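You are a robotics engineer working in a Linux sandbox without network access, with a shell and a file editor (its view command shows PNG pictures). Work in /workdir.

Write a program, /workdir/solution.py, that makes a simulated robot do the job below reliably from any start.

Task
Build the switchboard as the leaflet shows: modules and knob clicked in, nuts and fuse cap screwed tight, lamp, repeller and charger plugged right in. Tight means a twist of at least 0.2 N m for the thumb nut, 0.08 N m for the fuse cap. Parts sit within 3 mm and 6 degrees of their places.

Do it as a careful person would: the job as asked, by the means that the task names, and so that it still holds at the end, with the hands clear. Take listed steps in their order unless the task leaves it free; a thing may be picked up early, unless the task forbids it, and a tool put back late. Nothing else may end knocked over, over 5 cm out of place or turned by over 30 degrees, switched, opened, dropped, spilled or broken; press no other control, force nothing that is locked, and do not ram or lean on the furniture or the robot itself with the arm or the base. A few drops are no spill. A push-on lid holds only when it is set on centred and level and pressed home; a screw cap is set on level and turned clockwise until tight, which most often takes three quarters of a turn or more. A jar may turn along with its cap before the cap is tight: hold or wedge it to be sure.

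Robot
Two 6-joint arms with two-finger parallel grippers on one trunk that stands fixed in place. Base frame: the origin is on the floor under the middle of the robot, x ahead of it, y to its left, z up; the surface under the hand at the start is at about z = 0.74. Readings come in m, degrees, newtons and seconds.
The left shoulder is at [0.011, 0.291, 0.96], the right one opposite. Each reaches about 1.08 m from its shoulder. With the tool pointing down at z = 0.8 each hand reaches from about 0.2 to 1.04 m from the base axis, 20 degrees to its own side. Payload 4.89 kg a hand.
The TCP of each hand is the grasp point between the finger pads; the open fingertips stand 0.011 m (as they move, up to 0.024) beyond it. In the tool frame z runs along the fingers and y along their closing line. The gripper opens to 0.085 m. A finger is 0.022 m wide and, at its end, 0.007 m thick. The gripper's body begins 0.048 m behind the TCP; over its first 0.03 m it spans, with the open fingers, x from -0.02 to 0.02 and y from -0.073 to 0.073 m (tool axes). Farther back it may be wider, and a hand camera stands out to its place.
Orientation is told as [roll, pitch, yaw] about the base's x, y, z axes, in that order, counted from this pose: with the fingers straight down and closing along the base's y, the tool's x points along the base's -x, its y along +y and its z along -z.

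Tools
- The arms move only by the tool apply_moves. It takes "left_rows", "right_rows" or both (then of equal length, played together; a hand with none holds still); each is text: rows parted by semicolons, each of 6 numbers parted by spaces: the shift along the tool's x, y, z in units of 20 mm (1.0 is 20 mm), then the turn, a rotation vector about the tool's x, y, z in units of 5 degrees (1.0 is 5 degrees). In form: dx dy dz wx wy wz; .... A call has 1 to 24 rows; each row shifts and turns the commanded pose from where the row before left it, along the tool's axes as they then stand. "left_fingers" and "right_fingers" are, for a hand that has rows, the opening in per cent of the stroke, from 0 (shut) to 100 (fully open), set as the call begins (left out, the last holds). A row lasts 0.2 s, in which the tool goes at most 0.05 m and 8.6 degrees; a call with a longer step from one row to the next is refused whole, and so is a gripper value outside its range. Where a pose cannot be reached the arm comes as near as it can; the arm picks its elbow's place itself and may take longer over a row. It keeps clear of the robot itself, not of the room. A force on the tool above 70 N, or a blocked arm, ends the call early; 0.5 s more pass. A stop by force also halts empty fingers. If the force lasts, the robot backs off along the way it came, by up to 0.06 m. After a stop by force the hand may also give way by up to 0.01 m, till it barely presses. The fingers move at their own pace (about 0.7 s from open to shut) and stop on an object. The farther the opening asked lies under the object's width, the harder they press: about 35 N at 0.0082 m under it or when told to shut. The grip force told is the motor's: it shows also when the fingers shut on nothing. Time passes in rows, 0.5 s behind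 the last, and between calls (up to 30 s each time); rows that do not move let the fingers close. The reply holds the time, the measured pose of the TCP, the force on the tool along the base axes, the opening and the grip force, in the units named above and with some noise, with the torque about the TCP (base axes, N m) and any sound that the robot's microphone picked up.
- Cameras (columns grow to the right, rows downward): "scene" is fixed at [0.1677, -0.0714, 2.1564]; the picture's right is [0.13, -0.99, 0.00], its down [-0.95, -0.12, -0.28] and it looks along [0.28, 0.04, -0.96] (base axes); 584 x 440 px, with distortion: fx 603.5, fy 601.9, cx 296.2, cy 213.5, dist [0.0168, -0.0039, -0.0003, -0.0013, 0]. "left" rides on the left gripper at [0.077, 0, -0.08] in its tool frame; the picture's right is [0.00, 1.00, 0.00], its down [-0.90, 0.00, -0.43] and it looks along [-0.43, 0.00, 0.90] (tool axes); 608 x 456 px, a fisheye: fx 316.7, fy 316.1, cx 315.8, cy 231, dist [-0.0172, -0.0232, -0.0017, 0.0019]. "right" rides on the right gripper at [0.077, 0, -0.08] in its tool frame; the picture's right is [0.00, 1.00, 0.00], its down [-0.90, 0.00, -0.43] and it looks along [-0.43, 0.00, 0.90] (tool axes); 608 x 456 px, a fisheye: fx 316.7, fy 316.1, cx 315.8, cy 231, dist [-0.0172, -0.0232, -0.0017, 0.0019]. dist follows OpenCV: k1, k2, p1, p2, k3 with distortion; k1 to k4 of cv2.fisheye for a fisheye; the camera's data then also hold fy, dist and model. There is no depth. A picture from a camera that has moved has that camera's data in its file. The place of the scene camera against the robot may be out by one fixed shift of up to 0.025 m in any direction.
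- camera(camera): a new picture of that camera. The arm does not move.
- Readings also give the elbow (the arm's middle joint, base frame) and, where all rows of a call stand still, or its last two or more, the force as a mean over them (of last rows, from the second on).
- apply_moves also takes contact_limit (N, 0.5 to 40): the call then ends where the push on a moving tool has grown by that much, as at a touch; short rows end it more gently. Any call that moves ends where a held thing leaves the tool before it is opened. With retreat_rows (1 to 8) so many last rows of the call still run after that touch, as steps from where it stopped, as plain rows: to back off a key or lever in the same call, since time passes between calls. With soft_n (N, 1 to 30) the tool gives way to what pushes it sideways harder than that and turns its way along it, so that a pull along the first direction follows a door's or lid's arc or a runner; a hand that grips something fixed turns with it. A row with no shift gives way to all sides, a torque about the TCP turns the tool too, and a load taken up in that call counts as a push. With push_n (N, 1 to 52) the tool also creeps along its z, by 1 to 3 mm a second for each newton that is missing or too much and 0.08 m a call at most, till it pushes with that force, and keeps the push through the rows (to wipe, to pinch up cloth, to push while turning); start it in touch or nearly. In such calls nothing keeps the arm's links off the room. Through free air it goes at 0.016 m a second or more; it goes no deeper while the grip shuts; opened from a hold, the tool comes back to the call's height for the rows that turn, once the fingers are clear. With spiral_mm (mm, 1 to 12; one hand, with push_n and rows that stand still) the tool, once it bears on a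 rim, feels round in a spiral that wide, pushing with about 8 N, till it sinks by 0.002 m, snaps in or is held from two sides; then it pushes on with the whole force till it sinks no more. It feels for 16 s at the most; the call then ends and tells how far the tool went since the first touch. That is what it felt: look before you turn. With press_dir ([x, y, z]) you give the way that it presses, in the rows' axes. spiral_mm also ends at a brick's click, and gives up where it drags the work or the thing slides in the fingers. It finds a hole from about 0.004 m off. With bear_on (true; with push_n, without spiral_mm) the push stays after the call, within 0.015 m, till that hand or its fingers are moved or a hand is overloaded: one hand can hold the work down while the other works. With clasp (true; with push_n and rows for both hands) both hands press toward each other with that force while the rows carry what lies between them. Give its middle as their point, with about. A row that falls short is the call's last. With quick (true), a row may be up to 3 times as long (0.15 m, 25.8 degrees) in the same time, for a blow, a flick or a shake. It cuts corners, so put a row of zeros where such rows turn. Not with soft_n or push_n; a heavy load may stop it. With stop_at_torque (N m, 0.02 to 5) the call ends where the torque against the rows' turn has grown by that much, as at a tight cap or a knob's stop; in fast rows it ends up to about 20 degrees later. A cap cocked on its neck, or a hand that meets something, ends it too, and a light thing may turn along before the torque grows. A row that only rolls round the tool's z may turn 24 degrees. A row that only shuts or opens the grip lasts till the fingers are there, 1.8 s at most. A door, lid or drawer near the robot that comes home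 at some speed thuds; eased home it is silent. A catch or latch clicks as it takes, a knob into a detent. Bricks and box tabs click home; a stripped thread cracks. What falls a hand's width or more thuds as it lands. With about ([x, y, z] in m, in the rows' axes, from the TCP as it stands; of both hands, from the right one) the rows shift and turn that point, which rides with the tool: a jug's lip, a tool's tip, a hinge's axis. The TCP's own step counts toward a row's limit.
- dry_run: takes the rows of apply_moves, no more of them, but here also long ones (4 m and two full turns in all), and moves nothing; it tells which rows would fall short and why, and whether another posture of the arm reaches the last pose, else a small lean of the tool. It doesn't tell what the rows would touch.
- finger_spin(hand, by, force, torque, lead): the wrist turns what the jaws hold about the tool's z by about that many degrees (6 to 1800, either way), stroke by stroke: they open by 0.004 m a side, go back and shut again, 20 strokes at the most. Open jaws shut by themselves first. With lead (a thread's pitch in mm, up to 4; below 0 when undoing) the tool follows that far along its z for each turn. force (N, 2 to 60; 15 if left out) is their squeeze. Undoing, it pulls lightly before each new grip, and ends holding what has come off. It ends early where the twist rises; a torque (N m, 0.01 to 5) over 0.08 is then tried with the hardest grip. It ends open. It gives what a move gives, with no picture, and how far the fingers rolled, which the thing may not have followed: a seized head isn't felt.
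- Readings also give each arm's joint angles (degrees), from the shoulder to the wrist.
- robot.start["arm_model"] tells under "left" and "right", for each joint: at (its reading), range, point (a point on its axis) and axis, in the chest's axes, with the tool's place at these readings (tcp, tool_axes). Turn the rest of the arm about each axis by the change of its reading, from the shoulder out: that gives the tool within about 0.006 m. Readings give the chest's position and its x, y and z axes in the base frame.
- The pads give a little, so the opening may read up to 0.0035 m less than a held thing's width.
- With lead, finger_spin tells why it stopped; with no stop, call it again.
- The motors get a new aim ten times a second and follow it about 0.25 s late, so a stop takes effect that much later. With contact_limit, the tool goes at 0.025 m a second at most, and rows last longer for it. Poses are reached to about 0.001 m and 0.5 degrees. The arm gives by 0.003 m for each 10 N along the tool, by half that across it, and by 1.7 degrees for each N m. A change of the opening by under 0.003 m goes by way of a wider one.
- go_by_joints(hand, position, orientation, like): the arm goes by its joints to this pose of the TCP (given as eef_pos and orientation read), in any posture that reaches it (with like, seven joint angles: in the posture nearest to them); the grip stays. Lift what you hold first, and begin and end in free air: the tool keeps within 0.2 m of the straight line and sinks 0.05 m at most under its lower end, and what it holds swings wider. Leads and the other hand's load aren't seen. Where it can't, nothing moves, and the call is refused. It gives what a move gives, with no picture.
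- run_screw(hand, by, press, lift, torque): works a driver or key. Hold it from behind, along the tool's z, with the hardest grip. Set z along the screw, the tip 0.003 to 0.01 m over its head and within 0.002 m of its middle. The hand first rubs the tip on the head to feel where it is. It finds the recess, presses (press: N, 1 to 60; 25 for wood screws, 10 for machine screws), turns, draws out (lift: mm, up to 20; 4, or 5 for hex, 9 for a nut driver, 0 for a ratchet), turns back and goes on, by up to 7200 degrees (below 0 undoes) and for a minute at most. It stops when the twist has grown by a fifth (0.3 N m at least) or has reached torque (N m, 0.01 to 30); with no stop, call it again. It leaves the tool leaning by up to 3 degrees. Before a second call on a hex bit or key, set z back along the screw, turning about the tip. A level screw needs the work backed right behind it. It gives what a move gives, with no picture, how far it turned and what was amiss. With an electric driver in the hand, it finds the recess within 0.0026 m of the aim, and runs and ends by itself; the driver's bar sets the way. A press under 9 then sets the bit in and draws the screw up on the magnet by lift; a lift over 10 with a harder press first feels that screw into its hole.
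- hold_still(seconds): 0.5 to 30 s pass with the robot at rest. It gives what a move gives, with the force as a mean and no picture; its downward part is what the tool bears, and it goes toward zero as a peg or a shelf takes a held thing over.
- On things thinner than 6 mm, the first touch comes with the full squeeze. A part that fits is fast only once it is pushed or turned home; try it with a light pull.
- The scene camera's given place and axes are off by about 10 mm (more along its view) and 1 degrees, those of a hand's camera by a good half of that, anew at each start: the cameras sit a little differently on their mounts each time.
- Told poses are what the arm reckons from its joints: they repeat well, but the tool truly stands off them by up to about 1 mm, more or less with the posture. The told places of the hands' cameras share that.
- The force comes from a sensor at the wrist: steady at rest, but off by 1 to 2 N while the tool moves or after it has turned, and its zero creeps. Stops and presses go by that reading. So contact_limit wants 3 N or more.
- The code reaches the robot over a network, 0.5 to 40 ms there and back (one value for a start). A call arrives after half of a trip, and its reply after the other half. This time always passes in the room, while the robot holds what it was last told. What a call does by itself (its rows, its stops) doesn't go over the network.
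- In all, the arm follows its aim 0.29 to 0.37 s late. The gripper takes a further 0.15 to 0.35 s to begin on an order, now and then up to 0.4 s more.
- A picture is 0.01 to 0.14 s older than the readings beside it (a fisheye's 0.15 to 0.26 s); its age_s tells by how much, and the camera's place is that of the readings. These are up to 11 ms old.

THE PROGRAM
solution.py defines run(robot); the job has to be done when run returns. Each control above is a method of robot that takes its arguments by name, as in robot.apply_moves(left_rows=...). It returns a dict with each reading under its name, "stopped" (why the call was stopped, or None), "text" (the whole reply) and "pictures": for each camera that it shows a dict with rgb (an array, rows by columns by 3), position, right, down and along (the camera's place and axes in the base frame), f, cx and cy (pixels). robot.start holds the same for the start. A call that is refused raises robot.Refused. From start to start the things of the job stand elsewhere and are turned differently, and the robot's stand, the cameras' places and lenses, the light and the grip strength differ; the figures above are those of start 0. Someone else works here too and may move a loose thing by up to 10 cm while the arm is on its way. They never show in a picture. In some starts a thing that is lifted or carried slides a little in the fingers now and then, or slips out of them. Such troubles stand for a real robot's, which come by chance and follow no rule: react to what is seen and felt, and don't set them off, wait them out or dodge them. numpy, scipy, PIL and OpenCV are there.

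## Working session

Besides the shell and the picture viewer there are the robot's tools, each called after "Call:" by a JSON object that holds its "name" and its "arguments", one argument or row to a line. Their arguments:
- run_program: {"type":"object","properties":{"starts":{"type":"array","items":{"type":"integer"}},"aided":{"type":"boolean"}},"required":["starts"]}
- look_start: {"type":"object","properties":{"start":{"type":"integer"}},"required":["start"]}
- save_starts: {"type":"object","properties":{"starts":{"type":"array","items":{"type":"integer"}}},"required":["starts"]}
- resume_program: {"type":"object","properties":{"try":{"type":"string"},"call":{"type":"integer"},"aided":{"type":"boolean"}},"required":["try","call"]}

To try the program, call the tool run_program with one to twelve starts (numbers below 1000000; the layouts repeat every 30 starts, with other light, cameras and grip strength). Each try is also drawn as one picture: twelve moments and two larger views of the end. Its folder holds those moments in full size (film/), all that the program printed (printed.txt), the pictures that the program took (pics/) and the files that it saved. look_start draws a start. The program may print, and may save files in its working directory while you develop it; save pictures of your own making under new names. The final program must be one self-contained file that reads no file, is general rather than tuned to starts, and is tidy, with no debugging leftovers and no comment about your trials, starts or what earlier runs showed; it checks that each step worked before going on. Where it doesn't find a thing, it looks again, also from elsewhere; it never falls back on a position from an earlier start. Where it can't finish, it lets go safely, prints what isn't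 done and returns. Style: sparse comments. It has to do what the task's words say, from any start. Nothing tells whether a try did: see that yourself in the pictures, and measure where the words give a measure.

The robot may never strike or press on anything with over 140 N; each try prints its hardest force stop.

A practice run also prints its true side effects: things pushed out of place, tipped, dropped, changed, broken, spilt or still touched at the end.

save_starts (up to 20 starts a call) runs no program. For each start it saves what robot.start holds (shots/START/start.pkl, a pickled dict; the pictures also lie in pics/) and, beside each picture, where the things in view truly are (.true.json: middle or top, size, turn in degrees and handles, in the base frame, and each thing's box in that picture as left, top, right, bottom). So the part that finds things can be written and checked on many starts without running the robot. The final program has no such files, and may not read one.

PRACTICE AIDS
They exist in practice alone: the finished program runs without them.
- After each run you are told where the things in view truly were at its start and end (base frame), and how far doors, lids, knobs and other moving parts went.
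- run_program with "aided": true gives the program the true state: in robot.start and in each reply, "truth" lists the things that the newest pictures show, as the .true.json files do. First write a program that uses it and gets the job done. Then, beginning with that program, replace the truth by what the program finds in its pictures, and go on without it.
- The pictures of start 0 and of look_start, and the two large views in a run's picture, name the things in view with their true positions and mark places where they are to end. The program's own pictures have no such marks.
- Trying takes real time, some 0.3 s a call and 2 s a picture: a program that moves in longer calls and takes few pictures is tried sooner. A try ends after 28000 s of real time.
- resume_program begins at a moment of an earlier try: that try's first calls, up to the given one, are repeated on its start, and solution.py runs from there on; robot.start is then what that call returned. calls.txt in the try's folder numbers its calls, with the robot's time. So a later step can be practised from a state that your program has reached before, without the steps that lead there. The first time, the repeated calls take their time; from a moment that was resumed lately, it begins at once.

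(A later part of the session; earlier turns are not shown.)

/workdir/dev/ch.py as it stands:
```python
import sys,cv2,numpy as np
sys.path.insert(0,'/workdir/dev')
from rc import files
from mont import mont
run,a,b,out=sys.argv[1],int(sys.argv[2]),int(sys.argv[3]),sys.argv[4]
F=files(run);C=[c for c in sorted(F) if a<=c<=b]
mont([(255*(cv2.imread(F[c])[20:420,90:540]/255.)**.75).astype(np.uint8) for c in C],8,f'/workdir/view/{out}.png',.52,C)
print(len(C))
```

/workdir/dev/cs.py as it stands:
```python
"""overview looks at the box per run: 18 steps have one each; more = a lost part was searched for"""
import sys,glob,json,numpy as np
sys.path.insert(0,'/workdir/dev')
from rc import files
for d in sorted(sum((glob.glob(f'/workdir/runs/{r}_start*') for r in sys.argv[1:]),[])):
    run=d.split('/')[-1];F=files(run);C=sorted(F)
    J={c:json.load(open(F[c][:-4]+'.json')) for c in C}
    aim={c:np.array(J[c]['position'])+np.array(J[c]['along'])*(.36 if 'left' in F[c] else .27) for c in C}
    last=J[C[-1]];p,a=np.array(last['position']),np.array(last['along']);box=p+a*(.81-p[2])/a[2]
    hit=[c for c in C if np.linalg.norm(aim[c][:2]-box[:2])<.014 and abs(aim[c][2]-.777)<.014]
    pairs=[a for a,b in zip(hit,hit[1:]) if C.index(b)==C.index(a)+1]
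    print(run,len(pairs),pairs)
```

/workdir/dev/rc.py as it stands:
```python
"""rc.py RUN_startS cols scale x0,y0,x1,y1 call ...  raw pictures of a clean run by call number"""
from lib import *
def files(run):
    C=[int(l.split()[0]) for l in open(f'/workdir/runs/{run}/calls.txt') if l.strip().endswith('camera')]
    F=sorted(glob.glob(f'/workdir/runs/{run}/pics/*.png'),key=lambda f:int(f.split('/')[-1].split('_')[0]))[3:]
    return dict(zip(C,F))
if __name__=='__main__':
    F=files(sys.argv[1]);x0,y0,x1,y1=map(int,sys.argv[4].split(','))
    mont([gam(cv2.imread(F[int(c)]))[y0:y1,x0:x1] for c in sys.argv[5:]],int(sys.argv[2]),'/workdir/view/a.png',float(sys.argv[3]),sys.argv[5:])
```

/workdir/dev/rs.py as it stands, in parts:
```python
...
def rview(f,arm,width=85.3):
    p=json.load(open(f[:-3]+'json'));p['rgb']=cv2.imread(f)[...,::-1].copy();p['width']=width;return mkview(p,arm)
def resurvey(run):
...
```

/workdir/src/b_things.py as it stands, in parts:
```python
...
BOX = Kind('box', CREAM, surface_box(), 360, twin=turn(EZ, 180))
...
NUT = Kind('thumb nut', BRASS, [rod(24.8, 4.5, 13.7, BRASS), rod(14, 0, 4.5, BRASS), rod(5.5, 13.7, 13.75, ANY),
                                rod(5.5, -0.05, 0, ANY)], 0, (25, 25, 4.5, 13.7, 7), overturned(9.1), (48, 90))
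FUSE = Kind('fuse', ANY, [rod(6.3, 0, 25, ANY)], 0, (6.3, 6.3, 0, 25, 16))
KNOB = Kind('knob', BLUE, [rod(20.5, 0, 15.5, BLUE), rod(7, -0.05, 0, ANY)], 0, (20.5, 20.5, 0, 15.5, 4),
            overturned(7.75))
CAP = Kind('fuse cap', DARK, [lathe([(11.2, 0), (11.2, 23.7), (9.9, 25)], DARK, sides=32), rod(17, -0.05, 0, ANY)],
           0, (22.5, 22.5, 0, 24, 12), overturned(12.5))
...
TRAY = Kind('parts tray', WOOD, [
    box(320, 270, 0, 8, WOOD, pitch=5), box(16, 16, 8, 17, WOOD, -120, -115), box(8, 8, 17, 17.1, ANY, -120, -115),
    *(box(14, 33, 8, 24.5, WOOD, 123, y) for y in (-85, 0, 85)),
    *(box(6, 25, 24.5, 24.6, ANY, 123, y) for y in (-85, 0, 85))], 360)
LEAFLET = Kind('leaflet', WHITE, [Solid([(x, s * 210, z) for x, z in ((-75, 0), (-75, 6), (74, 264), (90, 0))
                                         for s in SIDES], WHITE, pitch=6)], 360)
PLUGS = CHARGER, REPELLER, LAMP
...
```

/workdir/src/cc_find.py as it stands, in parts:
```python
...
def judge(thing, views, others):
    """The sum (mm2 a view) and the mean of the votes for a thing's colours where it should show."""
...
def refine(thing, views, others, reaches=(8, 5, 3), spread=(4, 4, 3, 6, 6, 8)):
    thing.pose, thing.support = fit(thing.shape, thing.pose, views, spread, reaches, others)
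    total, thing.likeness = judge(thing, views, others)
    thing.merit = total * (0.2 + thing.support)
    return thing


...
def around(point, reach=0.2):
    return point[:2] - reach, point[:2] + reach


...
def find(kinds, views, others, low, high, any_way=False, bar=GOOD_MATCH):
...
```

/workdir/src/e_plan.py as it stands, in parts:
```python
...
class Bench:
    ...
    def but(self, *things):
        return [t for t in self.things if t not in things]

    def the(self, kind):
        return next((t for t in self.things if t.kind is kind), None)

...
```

View /workdir/view/a.png

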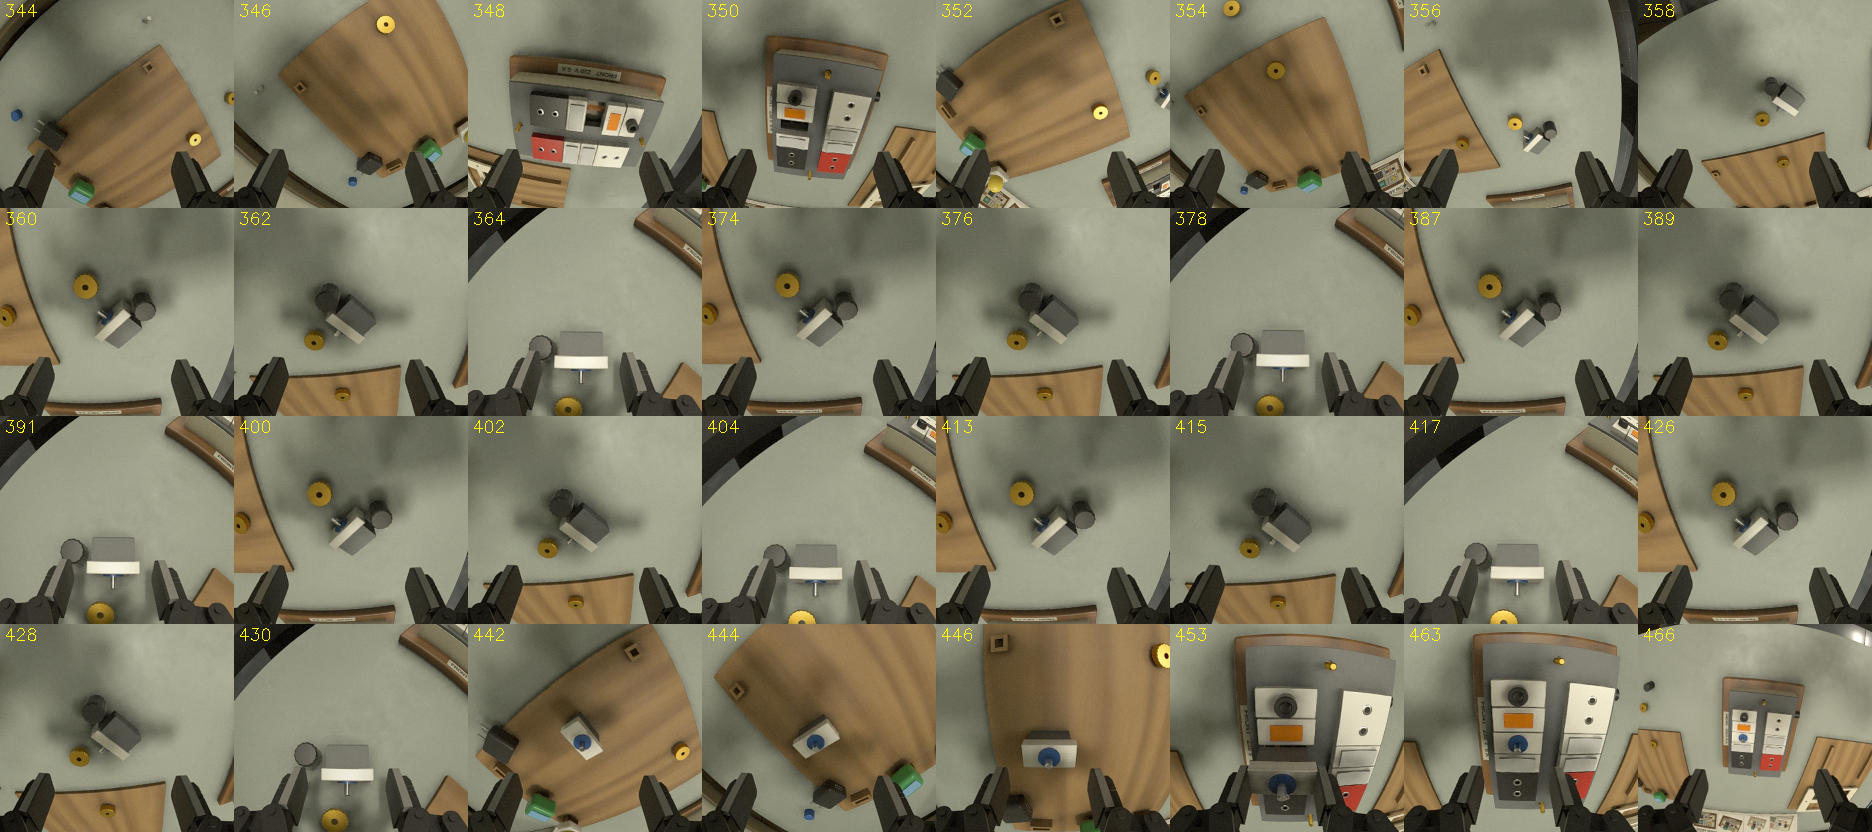

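View /workdir/view/b.png

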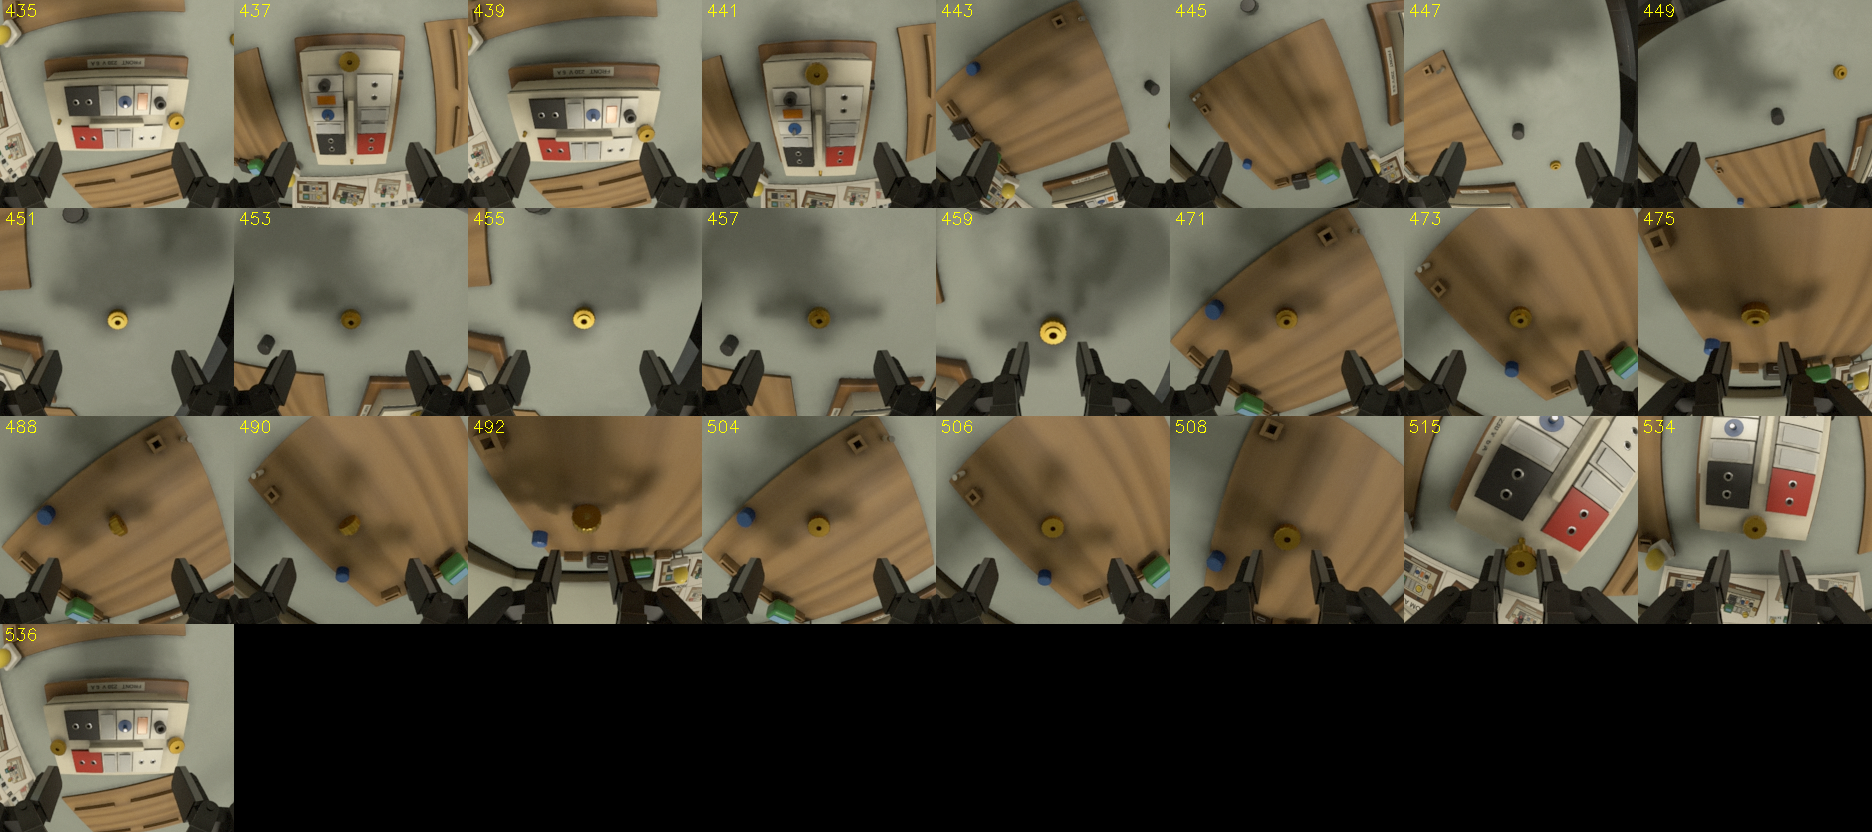

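```bash
cd /workdir; cat dev/rs.py; cat dev/lib.py | head -60; sed -n '/^def find(/,/^def /p' src/cc_find.py; sed -n '/^def judge(/,/^def /p' src/cc_find.py; sed -n '/^def refine(/,/^def /p' src/cc_find.py; python dev/ch.py 047_start260 346 415 a; python dev/ch.py 047_start258 560 640 b; python - <<'EOF'
import cv2,numpy as np
a,b=cv2.imread('/workdir/view/a.png'),cv2.imread('/workdir/view/b.png')
cv2.imwrite('/workdir/view/a.png',np.vstack([a,b]))
EOF
```

```text
"""replays the survey of a clean run"""
from rc import *
import json,warnings;warnings.simplefilter('ignore')
def rview(f,arm,width=85.3):
    p=json.load(open(f[:-3]+'json'));p['rgb']=cv2.imread(f)[...,::-1].copy();p['width']=width;return mkview(p,arm)
def resurvey(run):
    F=files(run);it=iter(F.values());j=state('040_start120');j.bench=Bench()
    for a in j.left,j.right:a.mount=MOUNT.copy();a.white=np.full(3,120.)
    c=f'/tmp/{run}.pkl'
    if os.path.exists(c):
        th,j.bench.low,A=pickle.load(open(c,'rb'));j.bench.things=[Thing(KN[n],T) for n,T in th]
        for a,(m,w) in zip((j.left,j.right),A):a.mount,a.white=m,w
    else:
        j.look_from=lambda arm,T:rview(next(it),arm);j.park=lambda a:None;j.survey()
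        pickle.dump(([(t.kind.name,t.pose) for t in j.bench.things],j.bench.low,[(a.mount,a.white) for a in(j.left,j.right)]),open(c,'wb'))
    return j,F
if __name__=='__main__':
    j,F=resurvey('043_start162');b=j.bench;t=b.the(FUSE);print(six(t.pose),six(b.the(TRAY).pose),beyond_tray(b.things,t.centre))
    oth=[x for x in b.things if x.kind in(TRAY,KNOB,CAP,*PLUGS)];V=[rview(F[c],j.right) for c in(404,406)]
    for dz in 0,4,8:
        r=refine(Thing(FUSE,up(t.pose,dz)),V,oth);print(dz,six(r.pose),r.support,r.likeness,r.merit)
    for r in find_fuse(V,oth,*around(t.centre,.05)):print(six(r.pose),r.merit)
import os;os.environ.setdefault('OMP_NUM_THREADS','1');os.environ.setdefault('OPENBLAS_NUM_THREADS','1')
import glob,pickle,sys,time
sys.path.insert(0,'/workdir/dev')
for _f in sorted(glob.glob('/workdir/src/*.py')):exec(compile(open(_f).read(),_f,'exec'))
from mont import mont
from sv import survey as load_survey
cv2.setNumThreads(1)
np.set_printoptions(precision=2,suppress=True,linewidth=170)
class FakeArm:
    def __init__(s,name,mount=None):s.name=name;s.mount=MOUNT.copy() if mount is None else mount.copy();s.white=np.array([120.,125,105])
def mkview(p,arm):
    u,_,v=np.linalg.svd(np.array([p['right'],p['down'],p['along']]).T)
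    arm.tool=p.get('tool',pose(u@v,p['position'])@inverse(MOUNT));arm.width=p.get('width',85.3);w=View(p,arm);w.tag=p.get('tag');return w
def load(n,cal=True):
    s=load_survey(n);A={k:FakeArm(k) for k in('left','right')}
    if cal:
        c=pickle.load(open('/workdir/dev/cal.pkl','rb'))[n]
        for k in A:A[k].mount,A[k].white=c[k]
    return [mkview(p,A[p['arm']]) for p in s['pics']],A,s['truth']
def gam(i,g=0.7):return (255*(i/255.)**g).astype(np.uint8)
def draw(v,sh,T,n=400,pad=1.2,dots=True):
    idx,ac,col=sh.outline(apply(inverse(T),v.eye));uv=v.project(apply(T,sh.edges[idx,:3]))
    m=(uv.min(0)+uv.max(0))/2;s=n/((uv.max(0)-uv.min(0)).max()*pad+6)
    A=np.array([[s,0,n/2-s*m[0]],[0,s,n/2-s*m[1]]]);im=gam(cv2.warpAffine(v.rgb[...,::-1].copy(),A,(n,n),flags=cv2.INTER_CUBIC))
    for p in uv if dots else []:cv2.circle(im,tuple(int(v) for v in np.round(16*(A@[*p,1]))),10,(255,0,255),-1,cv2.LINE_AA,4)
    return im
def at(x,y,z,yaw):return shift(x,y,z)@turn(EZ,yaw)
def six(T):return np.r_[T[:3,3]*1e3,Rotation.from_matrix(T[:3,:3]).as_euler('xyz',degrees=True)]
def pmap(f,xs):
    import multiprocessing as mp
    with mp.get_context('fork').Pool(2) as p:return p.map(f,xs,1)
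import functools as _ft;print=_ft.partial(print,flush=True)
def ortho(v,c,w,h,res,grid=0):
    u,t=np.meshgrid((np.arange(w)-w/2)*res,(np.arange(h)-h/2)*res)
    uv=v.project(np.array(c)+u[...,None]*-EY-t[...,None]*EX);im=gam((sample(v.rgb,uv)*(.3+.7*sample(v.free,uv)[...,None]))[...,::-1].astype(np.uint8)).copy()
    if grid:
        for x in np.arange(0,1.3,grid):
            r=int(round(h/2-(x-c[0])/res))
            if 0<=r<h:im[r,::5]=(255,255,0);cv2.putText(im,'%.0f'%(x*1e3),(0,r),0,.4,(0,0,255))
        for y in np.arange(-1,1,grid):
            r=int(round(w/2-(y-c[1])/res))
            if 0<=r<w:im[::5,r]=(255,255,0);cv2.putText(im,'%.0f'%(y*1e3),(r-14,h-3),0,.35,(0,0,255))
    return im
def room(tr):
    return [np.array(t['centre']) for t in tr if t['name']=='fuse module'][0]*[1,1,0]-[.603,-.243,0]
PAL=np.array([(90,110,90),(30,60,100),(255,255,255),(170,220,240),(0,0,0),(160,130,130),(0,0,255),(0,200,0),(255,0,0),(255,220,100),(0,255,255),(0,170,200),(0,120,255),(255,0,255)],np.uint8)
def classes(v):
    w=v.votes(v.image);c=w[...,:ANY].argmax(-1);c[w[...,:ANY].max(-1)<.2]=ANY;return PAL[c]
KN={k.name:k for k in list(globals().values()) if isinstance(k,Kind)}
def found(n):return [Thing(KN[a],T) for a,T in pickle.load(open('/workdir/dev/found.pkl','rb'))[n]]
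def state(run,name='end'):
    S=pickle.load(open(f'/workdir/runs/{run}/chk.pkl','rb'))[name]
    class Rb:start=S['start']
    j=Job(Rb)
    for n,d in S['things']:t=Thing(KN[n],d['pose']);vars(t).update(d);j.bench.things.append(t)
    j.bench.low=S["lim"][0]
    for a in(j.left,j.right):d,h=S['arms'][a.name];vars(a).update(d);a.held=None if h is None else j.bench.things[h]
    return j

_vi=View.__init__
def find(kinds, views, others, low, high, any_way=False, bar=GOOD_MATCH):
    wanted, found = list(kinds), []
    for colour in (CREAM, GREY, WOOD, RED, GREEN, YELLOW, BRASS, WHITE, BLUE, DARK):
        tried = []
        while group := list(dict.fromkeys(k for k in wanted if k.colour == colour)):
            known = others + found
            masks = {view: unexplained(view, known) for view in views}
            count = sum(k.colour == colour for k in wanted) + 4
            pitch, span, shown = (0.008, 0.1, 5) if group[0].large else (0.004, 0.025, 4)
            spots = [s for s in likely_spots(group, views, masks, *lines(low, high, pitch), 0, count, any_way)
                     if all(norm(s - t) > 0.006 for t in tried)]
            tried += spots
            things = [t for s in spots for t in
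                      guesses(group, best_views(views, s, shown), masks, known, [on_ground(known, s)], span, any_way)]
            for thing in plausible(things, bar):
                inside = min(np.r_[thing.centre[:2] - low, high - thing.centre[:2]]) > 0.015
                if thing.kind in wanted and inside and not any(overlap(thing, t) for t in others + found):
                    wanted.remove(thing.kind)
                    found.append(thing)
            if len(known) == len(others + found):
                break
    if FUSE in wanted:
        found += find_fuse(views, others + found, low, high)[:1]
    return found


def find_fallen(kind, views, others, low, high, hints):
def judge(thing, views, others):
    """The sum (mm2 a view) and the mean of the votes for a thing's colours where it should show."""
    if thing.kind is FUSE and not isinstance(views[0], Change):
        axis = apply(thing.pose, np.outer(np.arange(2, 25, 2), EZ) * MM)[None]
        speck, free = np.concatenate([[sample(m, v.project(axis))[0] for m in specks(v, others)] for v in views], 1)
        total = speck.clip(0, 0.5) @ free * 2 + 0.6 * (thing.foot > BENCH_Z + 12 * MM)
        return total, total / (free.sum() + 1)
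    total = area = 0.0
    for view in views:
        reach = norm(thing.centre - view.eye)
        uv = view.project(apply(thing.pose, thing.kind.skin))
        low, high = uv.min(0).clip(0, view.size[::-1]), uv.max(0).clip(0, view.size[::-1])
        pitch = max(1.0, np.sqrt(np.prod(high - low) / (12000 if thing.kind.large else 2500)))
        uv = plane(*(np.arange(a, b + pitch, pitch) for a, b in zip(low, high)), 0)[..., :2]
        free = sample(view.free, uv) > 0.9
        rays, votes = view.rays(uv[free]), view.votes_at(uv)[free]
        depth, which, _ = thing.shape.cast(apply(inverse(thing.pose), view.eye), rays @ thing.pose[:3, :3])
        hit = np.flatnonzero(which >= 0)
        hit = hit[first_depth([t for t in others if t.kind is not TRAY], view.eye, rays[hit]) > depth[hit] + MM]
        colours = np.full(free.shape, NOTHING)
        colours[free] = thing.shape.colours[which]
        mixed = ndimage.maximum_filter(colours, 3) > ndimage.minimum_filter(colours, 3, mode='constant', cval=NOTHING)
        sizes = np.where(mixed[free][hit], 0.3, 1) * (pitch * reach / view.focal[0] / MM) ** 2
        total += votes[hit, colours[free][hit]] @ sizes
        area += sizes.sum()
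    return total / len(views), total / (area + 20)


def refine(thing, views, others, reaches=(8, 5, 3), spread=(4, 4, 3, 6, 6, 8)):
def refine(thing, views, others, reaches=(8, 5, 3), spread=(4, 4, 3, 6, 6, 8)):
    thing.pose, thing.support = fit(thing.shape, thing.pose, views, spread, reaches, others)
    total, thing.likeness = judge(thing, views, others)
    thing.merit = total * (0.2 + thing.support)
    return thing


def plausible(things, bar):
26
20
```

View /workdir/view/a.png

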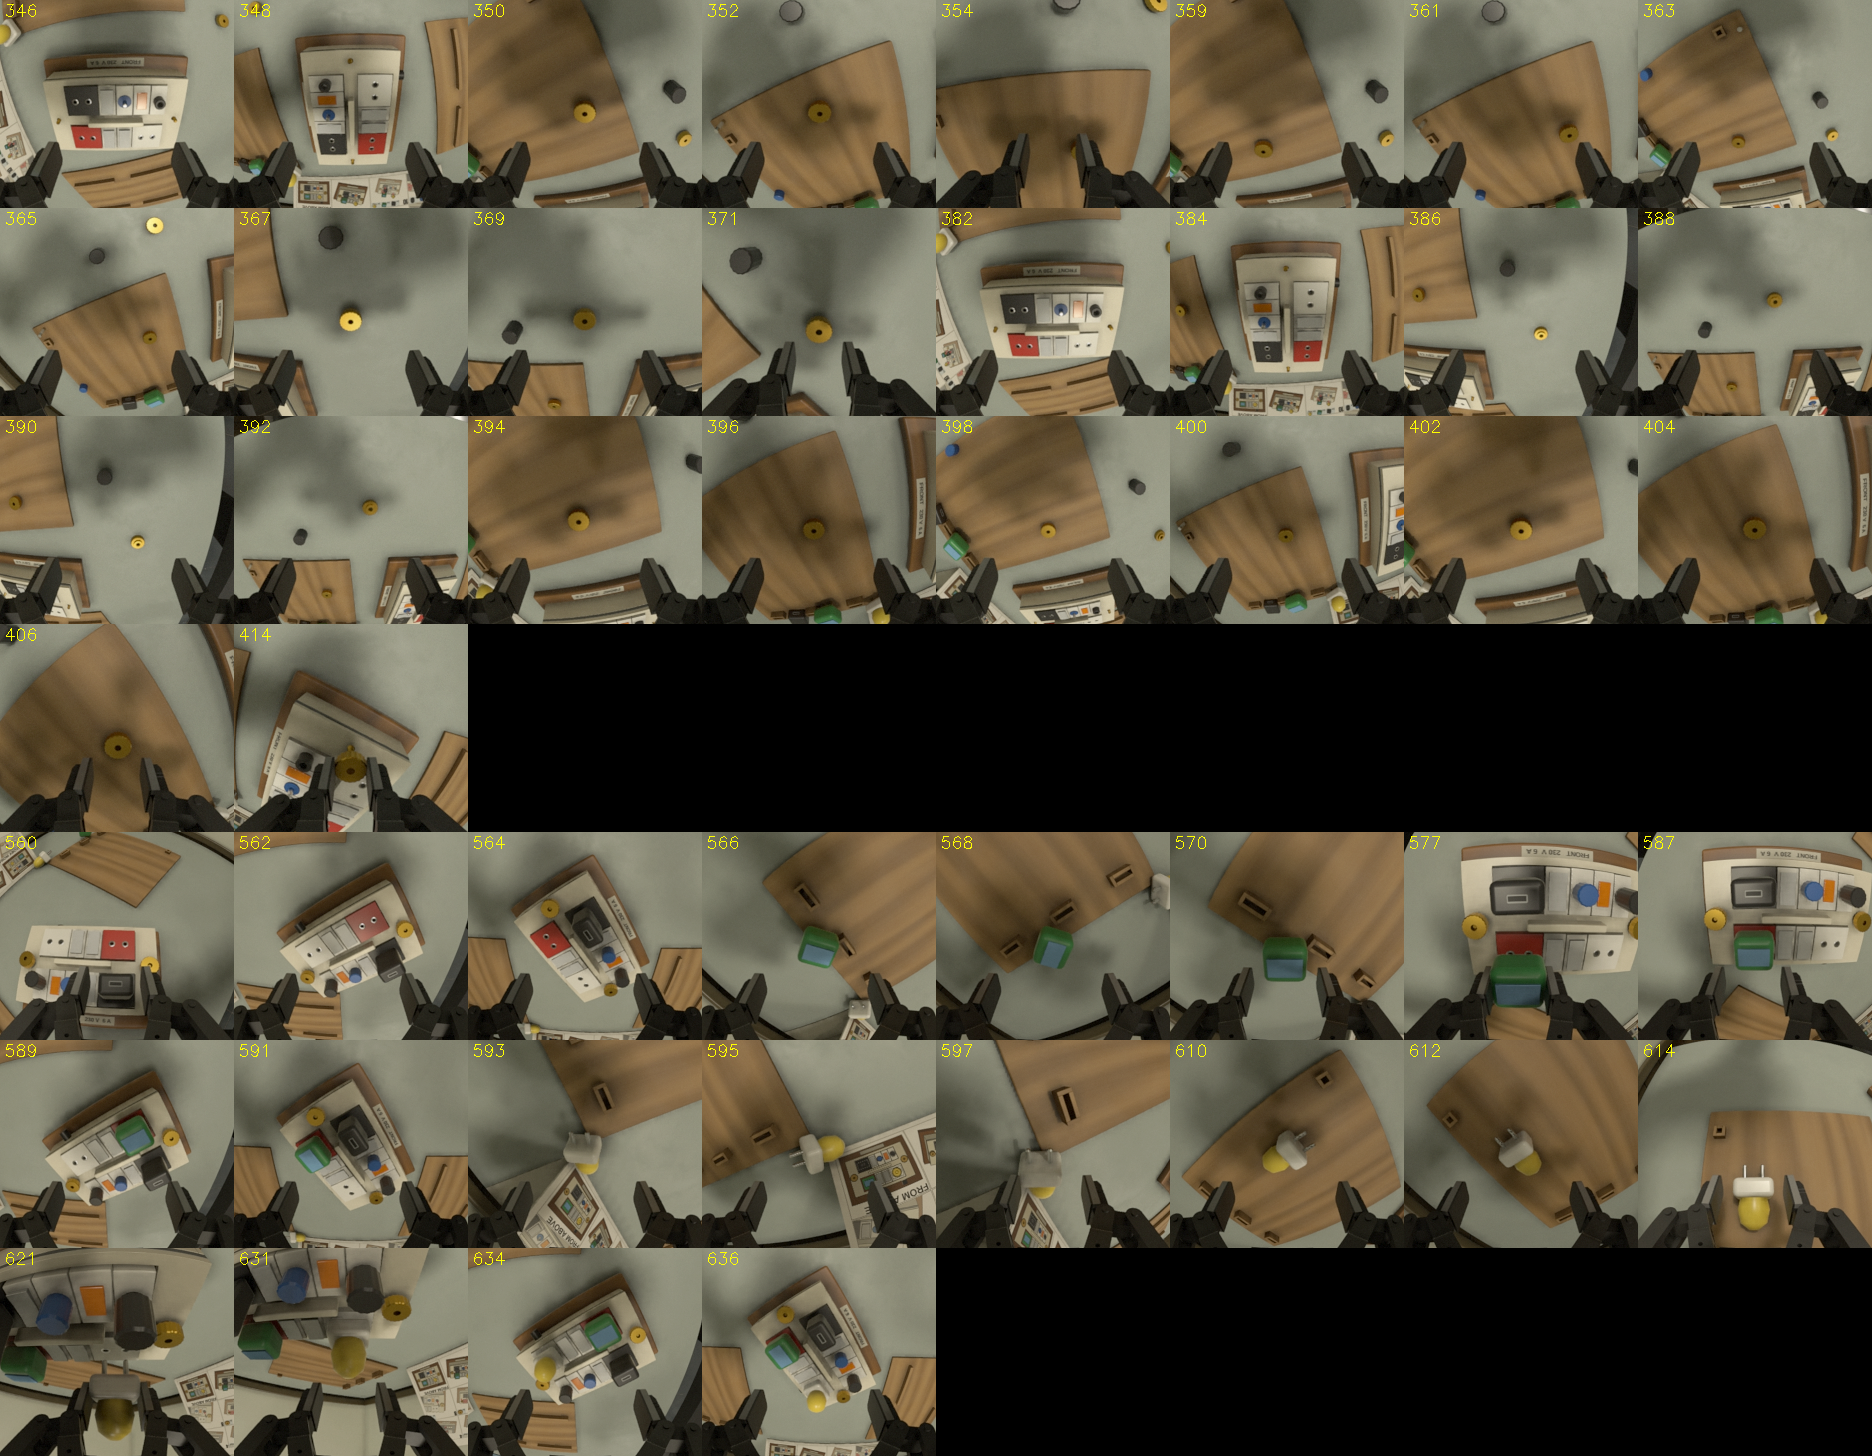

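```bash
cd /workdir && cat src/e_plan.py
```

```text
# ---------------------------------------------------------------- room to move

@functools.cache
def hand_balls(width, slack):
    """Balls (x, y, z, radius) that fill the hand as it opens from width by slack a side, with some to spare."""
    balls = []
    for opening in {width, min(width + 2 * slack, STROKE), min(width + 3.4 * slack, STROKE)}:
        for i, solid in enumerate(gripper(opening).solids[:None if opening == width else 10]):
            pitch, radius = (3.5, 0.4) if i in (0, 1, 2, 6) else (7, 2.5) if i < 11 else (11, 5)
            points = np.r_[Shape([solid]).skin(pitch * MM)[0], solid.corners]
            points[:, 0] *= 1 + 0.5 * slack * MM / np.abs(points[:, 0]).max()
            balls.append(np.c_[points, np.full(len(points), radius * MM)])
    return np.concatenate(balls)


def moved(T, balls):
    return np.c_[apply(T, balls[:, :3]), balls[:, 3]]


def lean_cost(T):
    return (np.degrees(np.arccos(np.clip(-T[..., 2, 2], -1, 1))) / 55) ** 2 + (T[..., 2, 1] / 0.4) ** 2


def roll_cost(posture):
    return (posture[0] / 250) ** 2


LYING = [turn(axis, side * 90) for axis in (EY, EX) for side in SIDES]
Plan = collections.namedtuple('Plan', 'cost grasp slack place leaving_slack')


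class Grasp:
    """A tool pose in a thing's own frame, with the fingertips depth mm beyond the origin of T."""

    def __init__(self, T, depth, width, cost):
        self.width, self.cost = width, cost
        self.pose = T @ shift(z=(depth - finger_tip(width)) * MM)


@functools.cache
def grasps(kind, to_fit):
    """The ways to take a thing; to_fit leaves those that also do for fitting it."""
    if kind is GRID:
        return [Grasp(tool_at((x * MM, y * MM, 0), yaw + half), 1, width, cost) for half in (0, 180)
                for x, y, yaw, width, cost in ((0, 27, 90, 50, 0.0), (39, 0, 0, 27, 0.3), (48, 0, 0, 27, 0.4))]
    if kind is COVER:
        return [Grasp(tool_at(12.5 * MM * EZ, yaw), 0, 8, 0) for yaw in (0, 180)]
    size_x, size_y, z0, z1, tips = kind.block
    found = [Grasp(tool_at(tips * MM * EZ, yaw), 0, size_x if yaw % 180 else size_y, 0)
             for yaw in range(0, 360, 90 if kind.period else 15)]
    if to_fit and kind in (NUT, CAP):
        return found
    most = 180 if not to_fit else 60 if kind in (FUSE, *PLUGS) else 20
    middle = shift(z=(z0 + z1) / 2 * MM)
    pinch = functools.partial(pinches, to_fit=to_fit, thin=kind is FUSE)
    for yaw in range(0, 360, 90 if kind.period else 30):
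        length, width = (size_y, size_x) if yaw % 180 else (size_x, size_y)
        found += pinch(middle @ turn(EZ, yaw), length * bool(kind.period), width, z1 - z0,
                       most if kind.period or yaw % 180 == 0 else 20)
    if not to_fit and kind in (NUT, KNOB, CAP):
        for yaw in range(0, 360, 30):
            found += pinch(middle @ turn(EX, 180) @ turn(EZ, yaw), 0, size_x, z1 - z0, 20)
    if not to_fit and kind in (FUSE, KNOB, CAP, *PLUGS):
        length = round(np.ptp(kind.shape.corners[:, 2]) / MM)
        for side in SIDES:
            found += pinch(shift(*kind.shape.centre) @ turn(EX, 90 * side), 6, length, 6, 180, cost=0.8)
    return found


def pinches(middle, length, width, height, most, to_fit, thin, cost=0.0):
    """Leaning grasps on two faces of this length and height. Those that sway only do for shifting a thing."""
    face = np.array([(x * length, 0, z * height) for x, z in itertools.product(np.linspace(-0.5, 0.5, 9), repeat=2)])
    depths = (10, 7, 4, 1.5, -1) + (-3, -4) * thin + (-5,) * (not to_fit)
    offsets = (0,) + (length / 4, -length / 4) * (length > 30 and not to_fit)
    rises = (0, 8, -8, 16, -16) if thin and not to_fit else (0, 8) if height > 20 else (0,)
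    for lean, offset, rise in itertools.product(range(-most, min(most + 1, 180), 10), offsets, rises):
        on_pad = apply(inverse(tool_at((offset, 0, rise), 0, lean)), face)
        T = middle @ tool_at((offset * MM, 0, rise * MM), 0, lean)
        for depth in depths:
            share = np.mean((np.abs(on_pad[:, 0]) < 11) & (on_pad[:, 2] < depth))
            if share > 0.13:
                total = cost + 0.3 / share + (abs(offset) + abs(rise)) / 20
                yield Grasp(T, depth, width, total)
                for sway in (-14, -7, 7, 14) if not (to_fit or offset or rise) and 1 < depth < 10 else ():
                    yield Grasp(T @ turn(EX, sway), depth, width + 2, total + 0.3 + abs(sway) / 20)


@functools.lru_cache(1)
def joined(parts):
    solids = [Solid(apply(np.reshape(seat, (4, 4)), s.corners) / MM, s.colour, pitch=4, faint=s.faint)
              for kind, seat in parts for s in kind.shape.solids]
    return Kind('box', CREAM, solids, 360)


class Bench:
    """What is known to stand on the bench and round it.

    tried lists the grasps used in the present step, and bad_sides the sides from which its part could not be fitted.
    """

    def __init__(self):
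        self.things, self.tried, self.bad_sides = [], [], []
        self.low = np.array([0.2, -0.7])

    @property
    def high(self):
        return self.low + BENCH_SIZE

    def but(self, *things):
        return [t for t in self.things if t not in things]

    def the(self, kind):
        return next((t for t in self.things if t.kind is kind), None)

    def loose(self):
        return [t for t in self.things if t.seat is None and t.kind not in (TRAY, LEAFLET)]

    def missing(self):
        return collections.Counter(s.kind for s in STEPS) - collections.Counter(t.kind for t in self.things)

    def over_box(self, thing):
        return (np.abs(apply(inverse(self.the(BOX).pose), thing.centre)) < BOX.shape.corners.max(0))[:2].all()

    def assembly(self):
        fitted = tuple((t.kind, tuple(t.seat.flat)) for t in self.things if t.seat is not None)
        return Thing(joined(fitted), self.the(BOX).pose)

    def move_box(self, T):
        for thing in self.things:
            if thing.seat is not None:
                thing.pose = T @ thing.seat

    def clearance(self, balls, things, enough=0.03):
        """How far balls keep off the bench, the things, and the walls behind its far and right edges."""
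        points, radii = balls[:, :3], balls[:, 3]
        least = min(enough, (np.minimum.reduce([points[:, 2] - BENCH_Z, points[:, 1] - self.low[1] + 0.015,
                                                self.high[0] + 0.015 - points[:, 0]]) - radii).min())
        low, high = points.min(0), points.max(0)
        for thing in things:
            apart = norm(thing.centre.clip(low, high) - thing.centre) - thing.shape.radius - radii.max()
            if least > max(apart, -2 * MM):
                local = apply(inverse(thing.pose), points)
                near = (np.maximum(thing.shape.corners.min(0) - local, local - thing.shape.corners.max(0)).max(1)
                        < radii + least)
                if near.any():
                    least = min(least, (thing.shape.distance(local[near]) - radii[near]).min())
        return least

    def strain(self, arm, T, balls, things, margin=0.0):
        """How awkward a tool pose is, or None where the arm can't take it."""
        posture = arm.posture(T)
        if not posture or abs(posture[0]) > 162:
            return None
        if any(self.clearance(b, things, margin + MM) <= margin for b in (posture[1], moved(T, balls))):
            return None
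        return roll_cost(posture)

    def ways(self, arm, T, width, slacks, things, margin=0.0):
        """The strain and the widest slack with which the hand gets down to a pose."""
        best = None
        for i, slack in reversed(list(enumerate(slacks))):
            balls = hand_balls(width, slack)
            strain = self.strain(arm, T, balls, things, margin)
            if strain is None or any(self.strain(arm, up(T, z), balls, things, margin) is None for z in (15, 40)):
                break
            best = strain + 0.25 * i ** 2, slack
        return best

    def best_place(self, arm, grasp, places, things):
        """The cost, the place and the slack with which a grasped thing is best let go."""
        tools = [place @ grasp.pose for place in places]
        options = sorted((lean_cost(T) + roll_cost(posture), i) for i, T in enumerate(tools)
                         if T[2, 2] < 0 and (posture := arm.posture(T)))
        best = (np.inf, None, None)
        for cost, i in options:
            if cost + 0.01 < best[0] and (way := self.ways(arm, tools[i], grasp.width, (3, 1.6), things)):
                best = min(best, (lean_cost(tools[i]) + way[0], places[i], way[1]), key=lambda b: b[0])
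        return best

    def plans(self, arm, thing, starts, places, to_fit):
        """For each pose that a thing may start from, the best way to one of the places, or None."""
        others, choices = self.but(thing), grasps(thing.kind, to_fit)
        leaving = functools.cache(lambda grasp: self.best_place(arm, grasp, places, others))
        poses = np.array([g.pose for g in choices])
        own = np.array([g.cost + 0.25 * self.tried[:-1].count(g) for g in choices])
        least = own + lean_cost(np.array(places)[:, None] @ poses).min(0)
        for start in starts:
            best, costs = Plan(6.0, *[None] * 4), least + lean_cost(start @ poses)
            for i in np.argsort(costs):
                grasp, T = choices[i], start @ poses[i]
                if costs[i] + 0.05 < best.cost and (way := self.ways(arm, T, grasp.width, (6, 4, 2.5, 1.5), others)):
                    cost, place, slack = leaving(grasp)
                    cost += own[i] + lean_cost(T) + way[0]
                    if cost < best.cost:
                        best = Plan(cost, grasp, way[1], place, slack)
            yield best if best.grasp else None

    def plan(self, arm, thing, places, to_fit):
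        return next(self.plans(arm, thing, [thing.pose], places, to_fit)) if places else None

    def stops(self, arm, thing, rests):
        """Poses in which a thing can be set down on the freest flat spot before an arm."""
        others = self.but(thing)
        handy = np.array([arm.base[0] + 0.55, 0.8 * arm.base[1], BENCH_Z])
        spots = on_ground(others, handy + plane(*[np.arange(-0.22, 0.23, 0.01)] * 2, 0).reshape(-1, 3))
        room = np.minimum(np.abs(beyond_tray(others, spots)) * 2, (spots[:, 1] - self.low[1]) / 2.5)
        for other in others:
            local = apply(inverse(other.pose), spots + 0.01 * EZ)
            for solid in other.shape.solids[other.kind is TRAY:]:
                room = np.minimum(room, solid.distance(local) * (0.6 if other.kind in (BOX, LEAFLET) else 1))
        spot = spots[(room.clip(0, 0.08) - 0.08 * norm(spots - handy)).argmax()]
        poses = [turn(EZ, yaw) @ rest @ shift(*-thing.shape.centre) for rest in rests for yaw in range(0, 360, 30)]
        return [shift(*spot - EZ * Thing(thing.kind, T).foot) @ T for T in poses]

    def detour(self, arm, thing, places):
        """A way to set a thing down so that it is easier to bring to one of the places."""
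        lying = self.stops(arm, thing, LYING if thing.kind.period else LYING[:2])
        if thing.kind in (FUSE, *PLUGS):
            costs = np.array([p.cost if p else np.inf for p in self.plans(arm, thing, lying, places, True)])
            costs += [2 * sum(angle(T[2, :3], side) < 30 for side in self.bad_sides) for T in lying]
            self.bad_sides.append(thing.pose[2, :3])
            good = [T for T, cost in zip(lying, costs) if cost < costs.min() + 0.6]
        else:
            good = self.stops(arm, thing, [np.eye(4)])
        return self.plan(arm, thing, good, False) or self.plan(arm, thing, lying, False)

    def aside(self, arm, thing):
        for rests in LYING if thing.kind in PLUGS else [np.eye(4)], [*LYING, turn(EX, 180)]:
            if plan := self.plan(arm, thing, self.stops(arm, thing, rests), False):
                return plan

    def refuge(self, arm):
        """A place and a slack for setting down what an arm holds, as it lies in the fingers."""
        thing, grasp = arm.held, Grasp(inverse(arm.hold), finger_tip(round(arm.width)), round(arm.width), 0)
        choices = [] if thing.kind.large else [LYING] if thing.kind in PLUGS else [[np.eye(4)], LYING]
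        for rests in choices:
            _, place, slack = self.best_place(arm, grasp, self.stops(arm, thing, rests), self.but(thing))
            if slack:
                return place, slack
        return arm.taken_from, 3

    def route(self, arm, goal, opening):
        balls = hand_balls(round(max(arm.width, opening)), 0)
        if arm.held:
            skin = apply(arm.hold, arm.held.kind.skin[::3])
            balls = np.r_[balls, np.c_[skin, np.full(len(skin), 2 * MM)]]
        things, step = self.but(arm.held), 0.03 if arm.held else 0.04
        middle = tool_at((arm.base[0] + 0.5, arm.base[1] * 0.7, BENCH_Z))
        for stops, height in itertools.product(([], [middle]), BENCH_Z + np.arange(0.09, 0.3, 0.03)):
            high = [arm.drawn_in(shift(z=max(0, height - moved(T, balls)[:, 2].min())) @ T)
                    for T in (arm.aim, *stops, goal)]
            across = [arm.drawn_in(T) for a, b in zip(high, high[1:]) for T in arm.sweep(a, b, step)]
            if all((p := arm.posture(T)) and self.clearance(p[1], things) > 0
                   and self.clearance(moved(T, balls), things) > 0.01 for T in across):
                return arm.line(arm.aim, high[0], 0.025) + across + arm.line(high[-1], goal, 0.025)
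        raise Trouble('no clear way for the arm')
```

```bash
cd /workdir; cat > dev/t30.py <<'EOF'
from rs import *
j,F=resurvey('048_start313');b=j.bench
cap=b.the(CAP);print('cap survey',six(cap.pose))
b.things=[t for t in b.things if t.kind in (BOX,TRAY,LEAFLET,NUT,CAP,KNOB,FUSE,*PLUGS)]
V=[rview(F[c],j.right) for c in(356,358)]
print('judge in review',judge(cap,V,b.but(cap)))
D=KN['dimmer']
for name,others,want in(('cap kept',b.things,[D]),('cap forgotten',b.but(cap),[D,CAP])):
    got=[]
    for aw in False,True:
        got+=find([k for k in want if k not in [t.kind for t in got]],V,others+got,*around(np.array([.4,-.25,.74])),aw)
    print(name,[(t.kind.name,six(t.pose),round(t.support,2),round(t.likeness,2)) for t in got])
dim=[t for t in got if t.kind is D]
for cs in(360,362),(374,376),(387,389),(400,402),(413,415),(426,428):
    V=[rview(F[c],j.right) for c in cs]
    o=b.but(cap)+dim
    r=refine(copy.copy(cap),V,o,(24,14,8,5,3))
    r2=refine(copy.copy(cap),V,o)
    f=find([CAP],V,o,*around(cap.centre,.07))
    print(cs,'refine',six(r.pose),round(r.support,2),round(r.likeness,2),'|',six(r2.pose)[:3],round(r2.support,2),'find',[six(t.pose)[:3] for t in f])
EOF
python dev/t30.py
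```

```text
cap survey [ 386.86 -181.97  740.12   -0.81   -0.97   -1.46]
judge in review (np.float64(148.30716101335864), np.float64(0.2645920532175486))
cap kept []
cap forgotten [('dimmer', array([ 376.98, -172.85,  749.08,   -8.45,  -86.74,  136.06]), np.float64(0.7), np.float64(0.53)), ('fuse cap', array([ 358.11, -206.54,  738.96,   -0.31,   -0.31,   -5.11]), np.float64(0.71), np.float64(0.75))]
(360, 362) refine [ 387.26 -180.08  738.31  -13.49    8.33   -2.34] 0.49 0.63 | [ 390.23 -177.29  737.81] 0.39 find [array([ 357.59, -206.3 ,  740.52])]
(374, 376) refine [ 390.97 -176.99  737.92   -1.24   -2.71   -1.25] 0.39 0.63 | [ 391.16 -177.51  738.05] 0.37 find [array([ 357.24, -206.01,  740.63])]
(387, 389) refine [ 389.18 -179.18  738.15   -9.5     2.07   -2.04] 0.45 0.6 | [ 389.96 -178.67  738.01] 0.39 find [array([ 356.06, -205.27,  740.34])]
(400, 402) refine [ 390.67 -177.01  738.61   -0.54   -2.71   -1.81] 0.38 0.61 | [ 393.28 -175.45  738.85] 0.38 find [array([ 355.18, -204.9 ,  740.39])]
(413, 415) refine [ 390.26 -177.65  737.94   -3.27   -0.58   -1.41] 0.41 0.58 | [ 389.95 -178.54  738.18] 0.39 find [array([ 354.26, -204.43,  740.08])]
(426, 428) refine [ 392.3  -176.01  737.96    1.26   -7.29   -0.43] 0.36 0.61 | [ 391.73 -176.73  738.04] 0.36 find [array([ 352.72, -203.63,  740.4 ])]
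```

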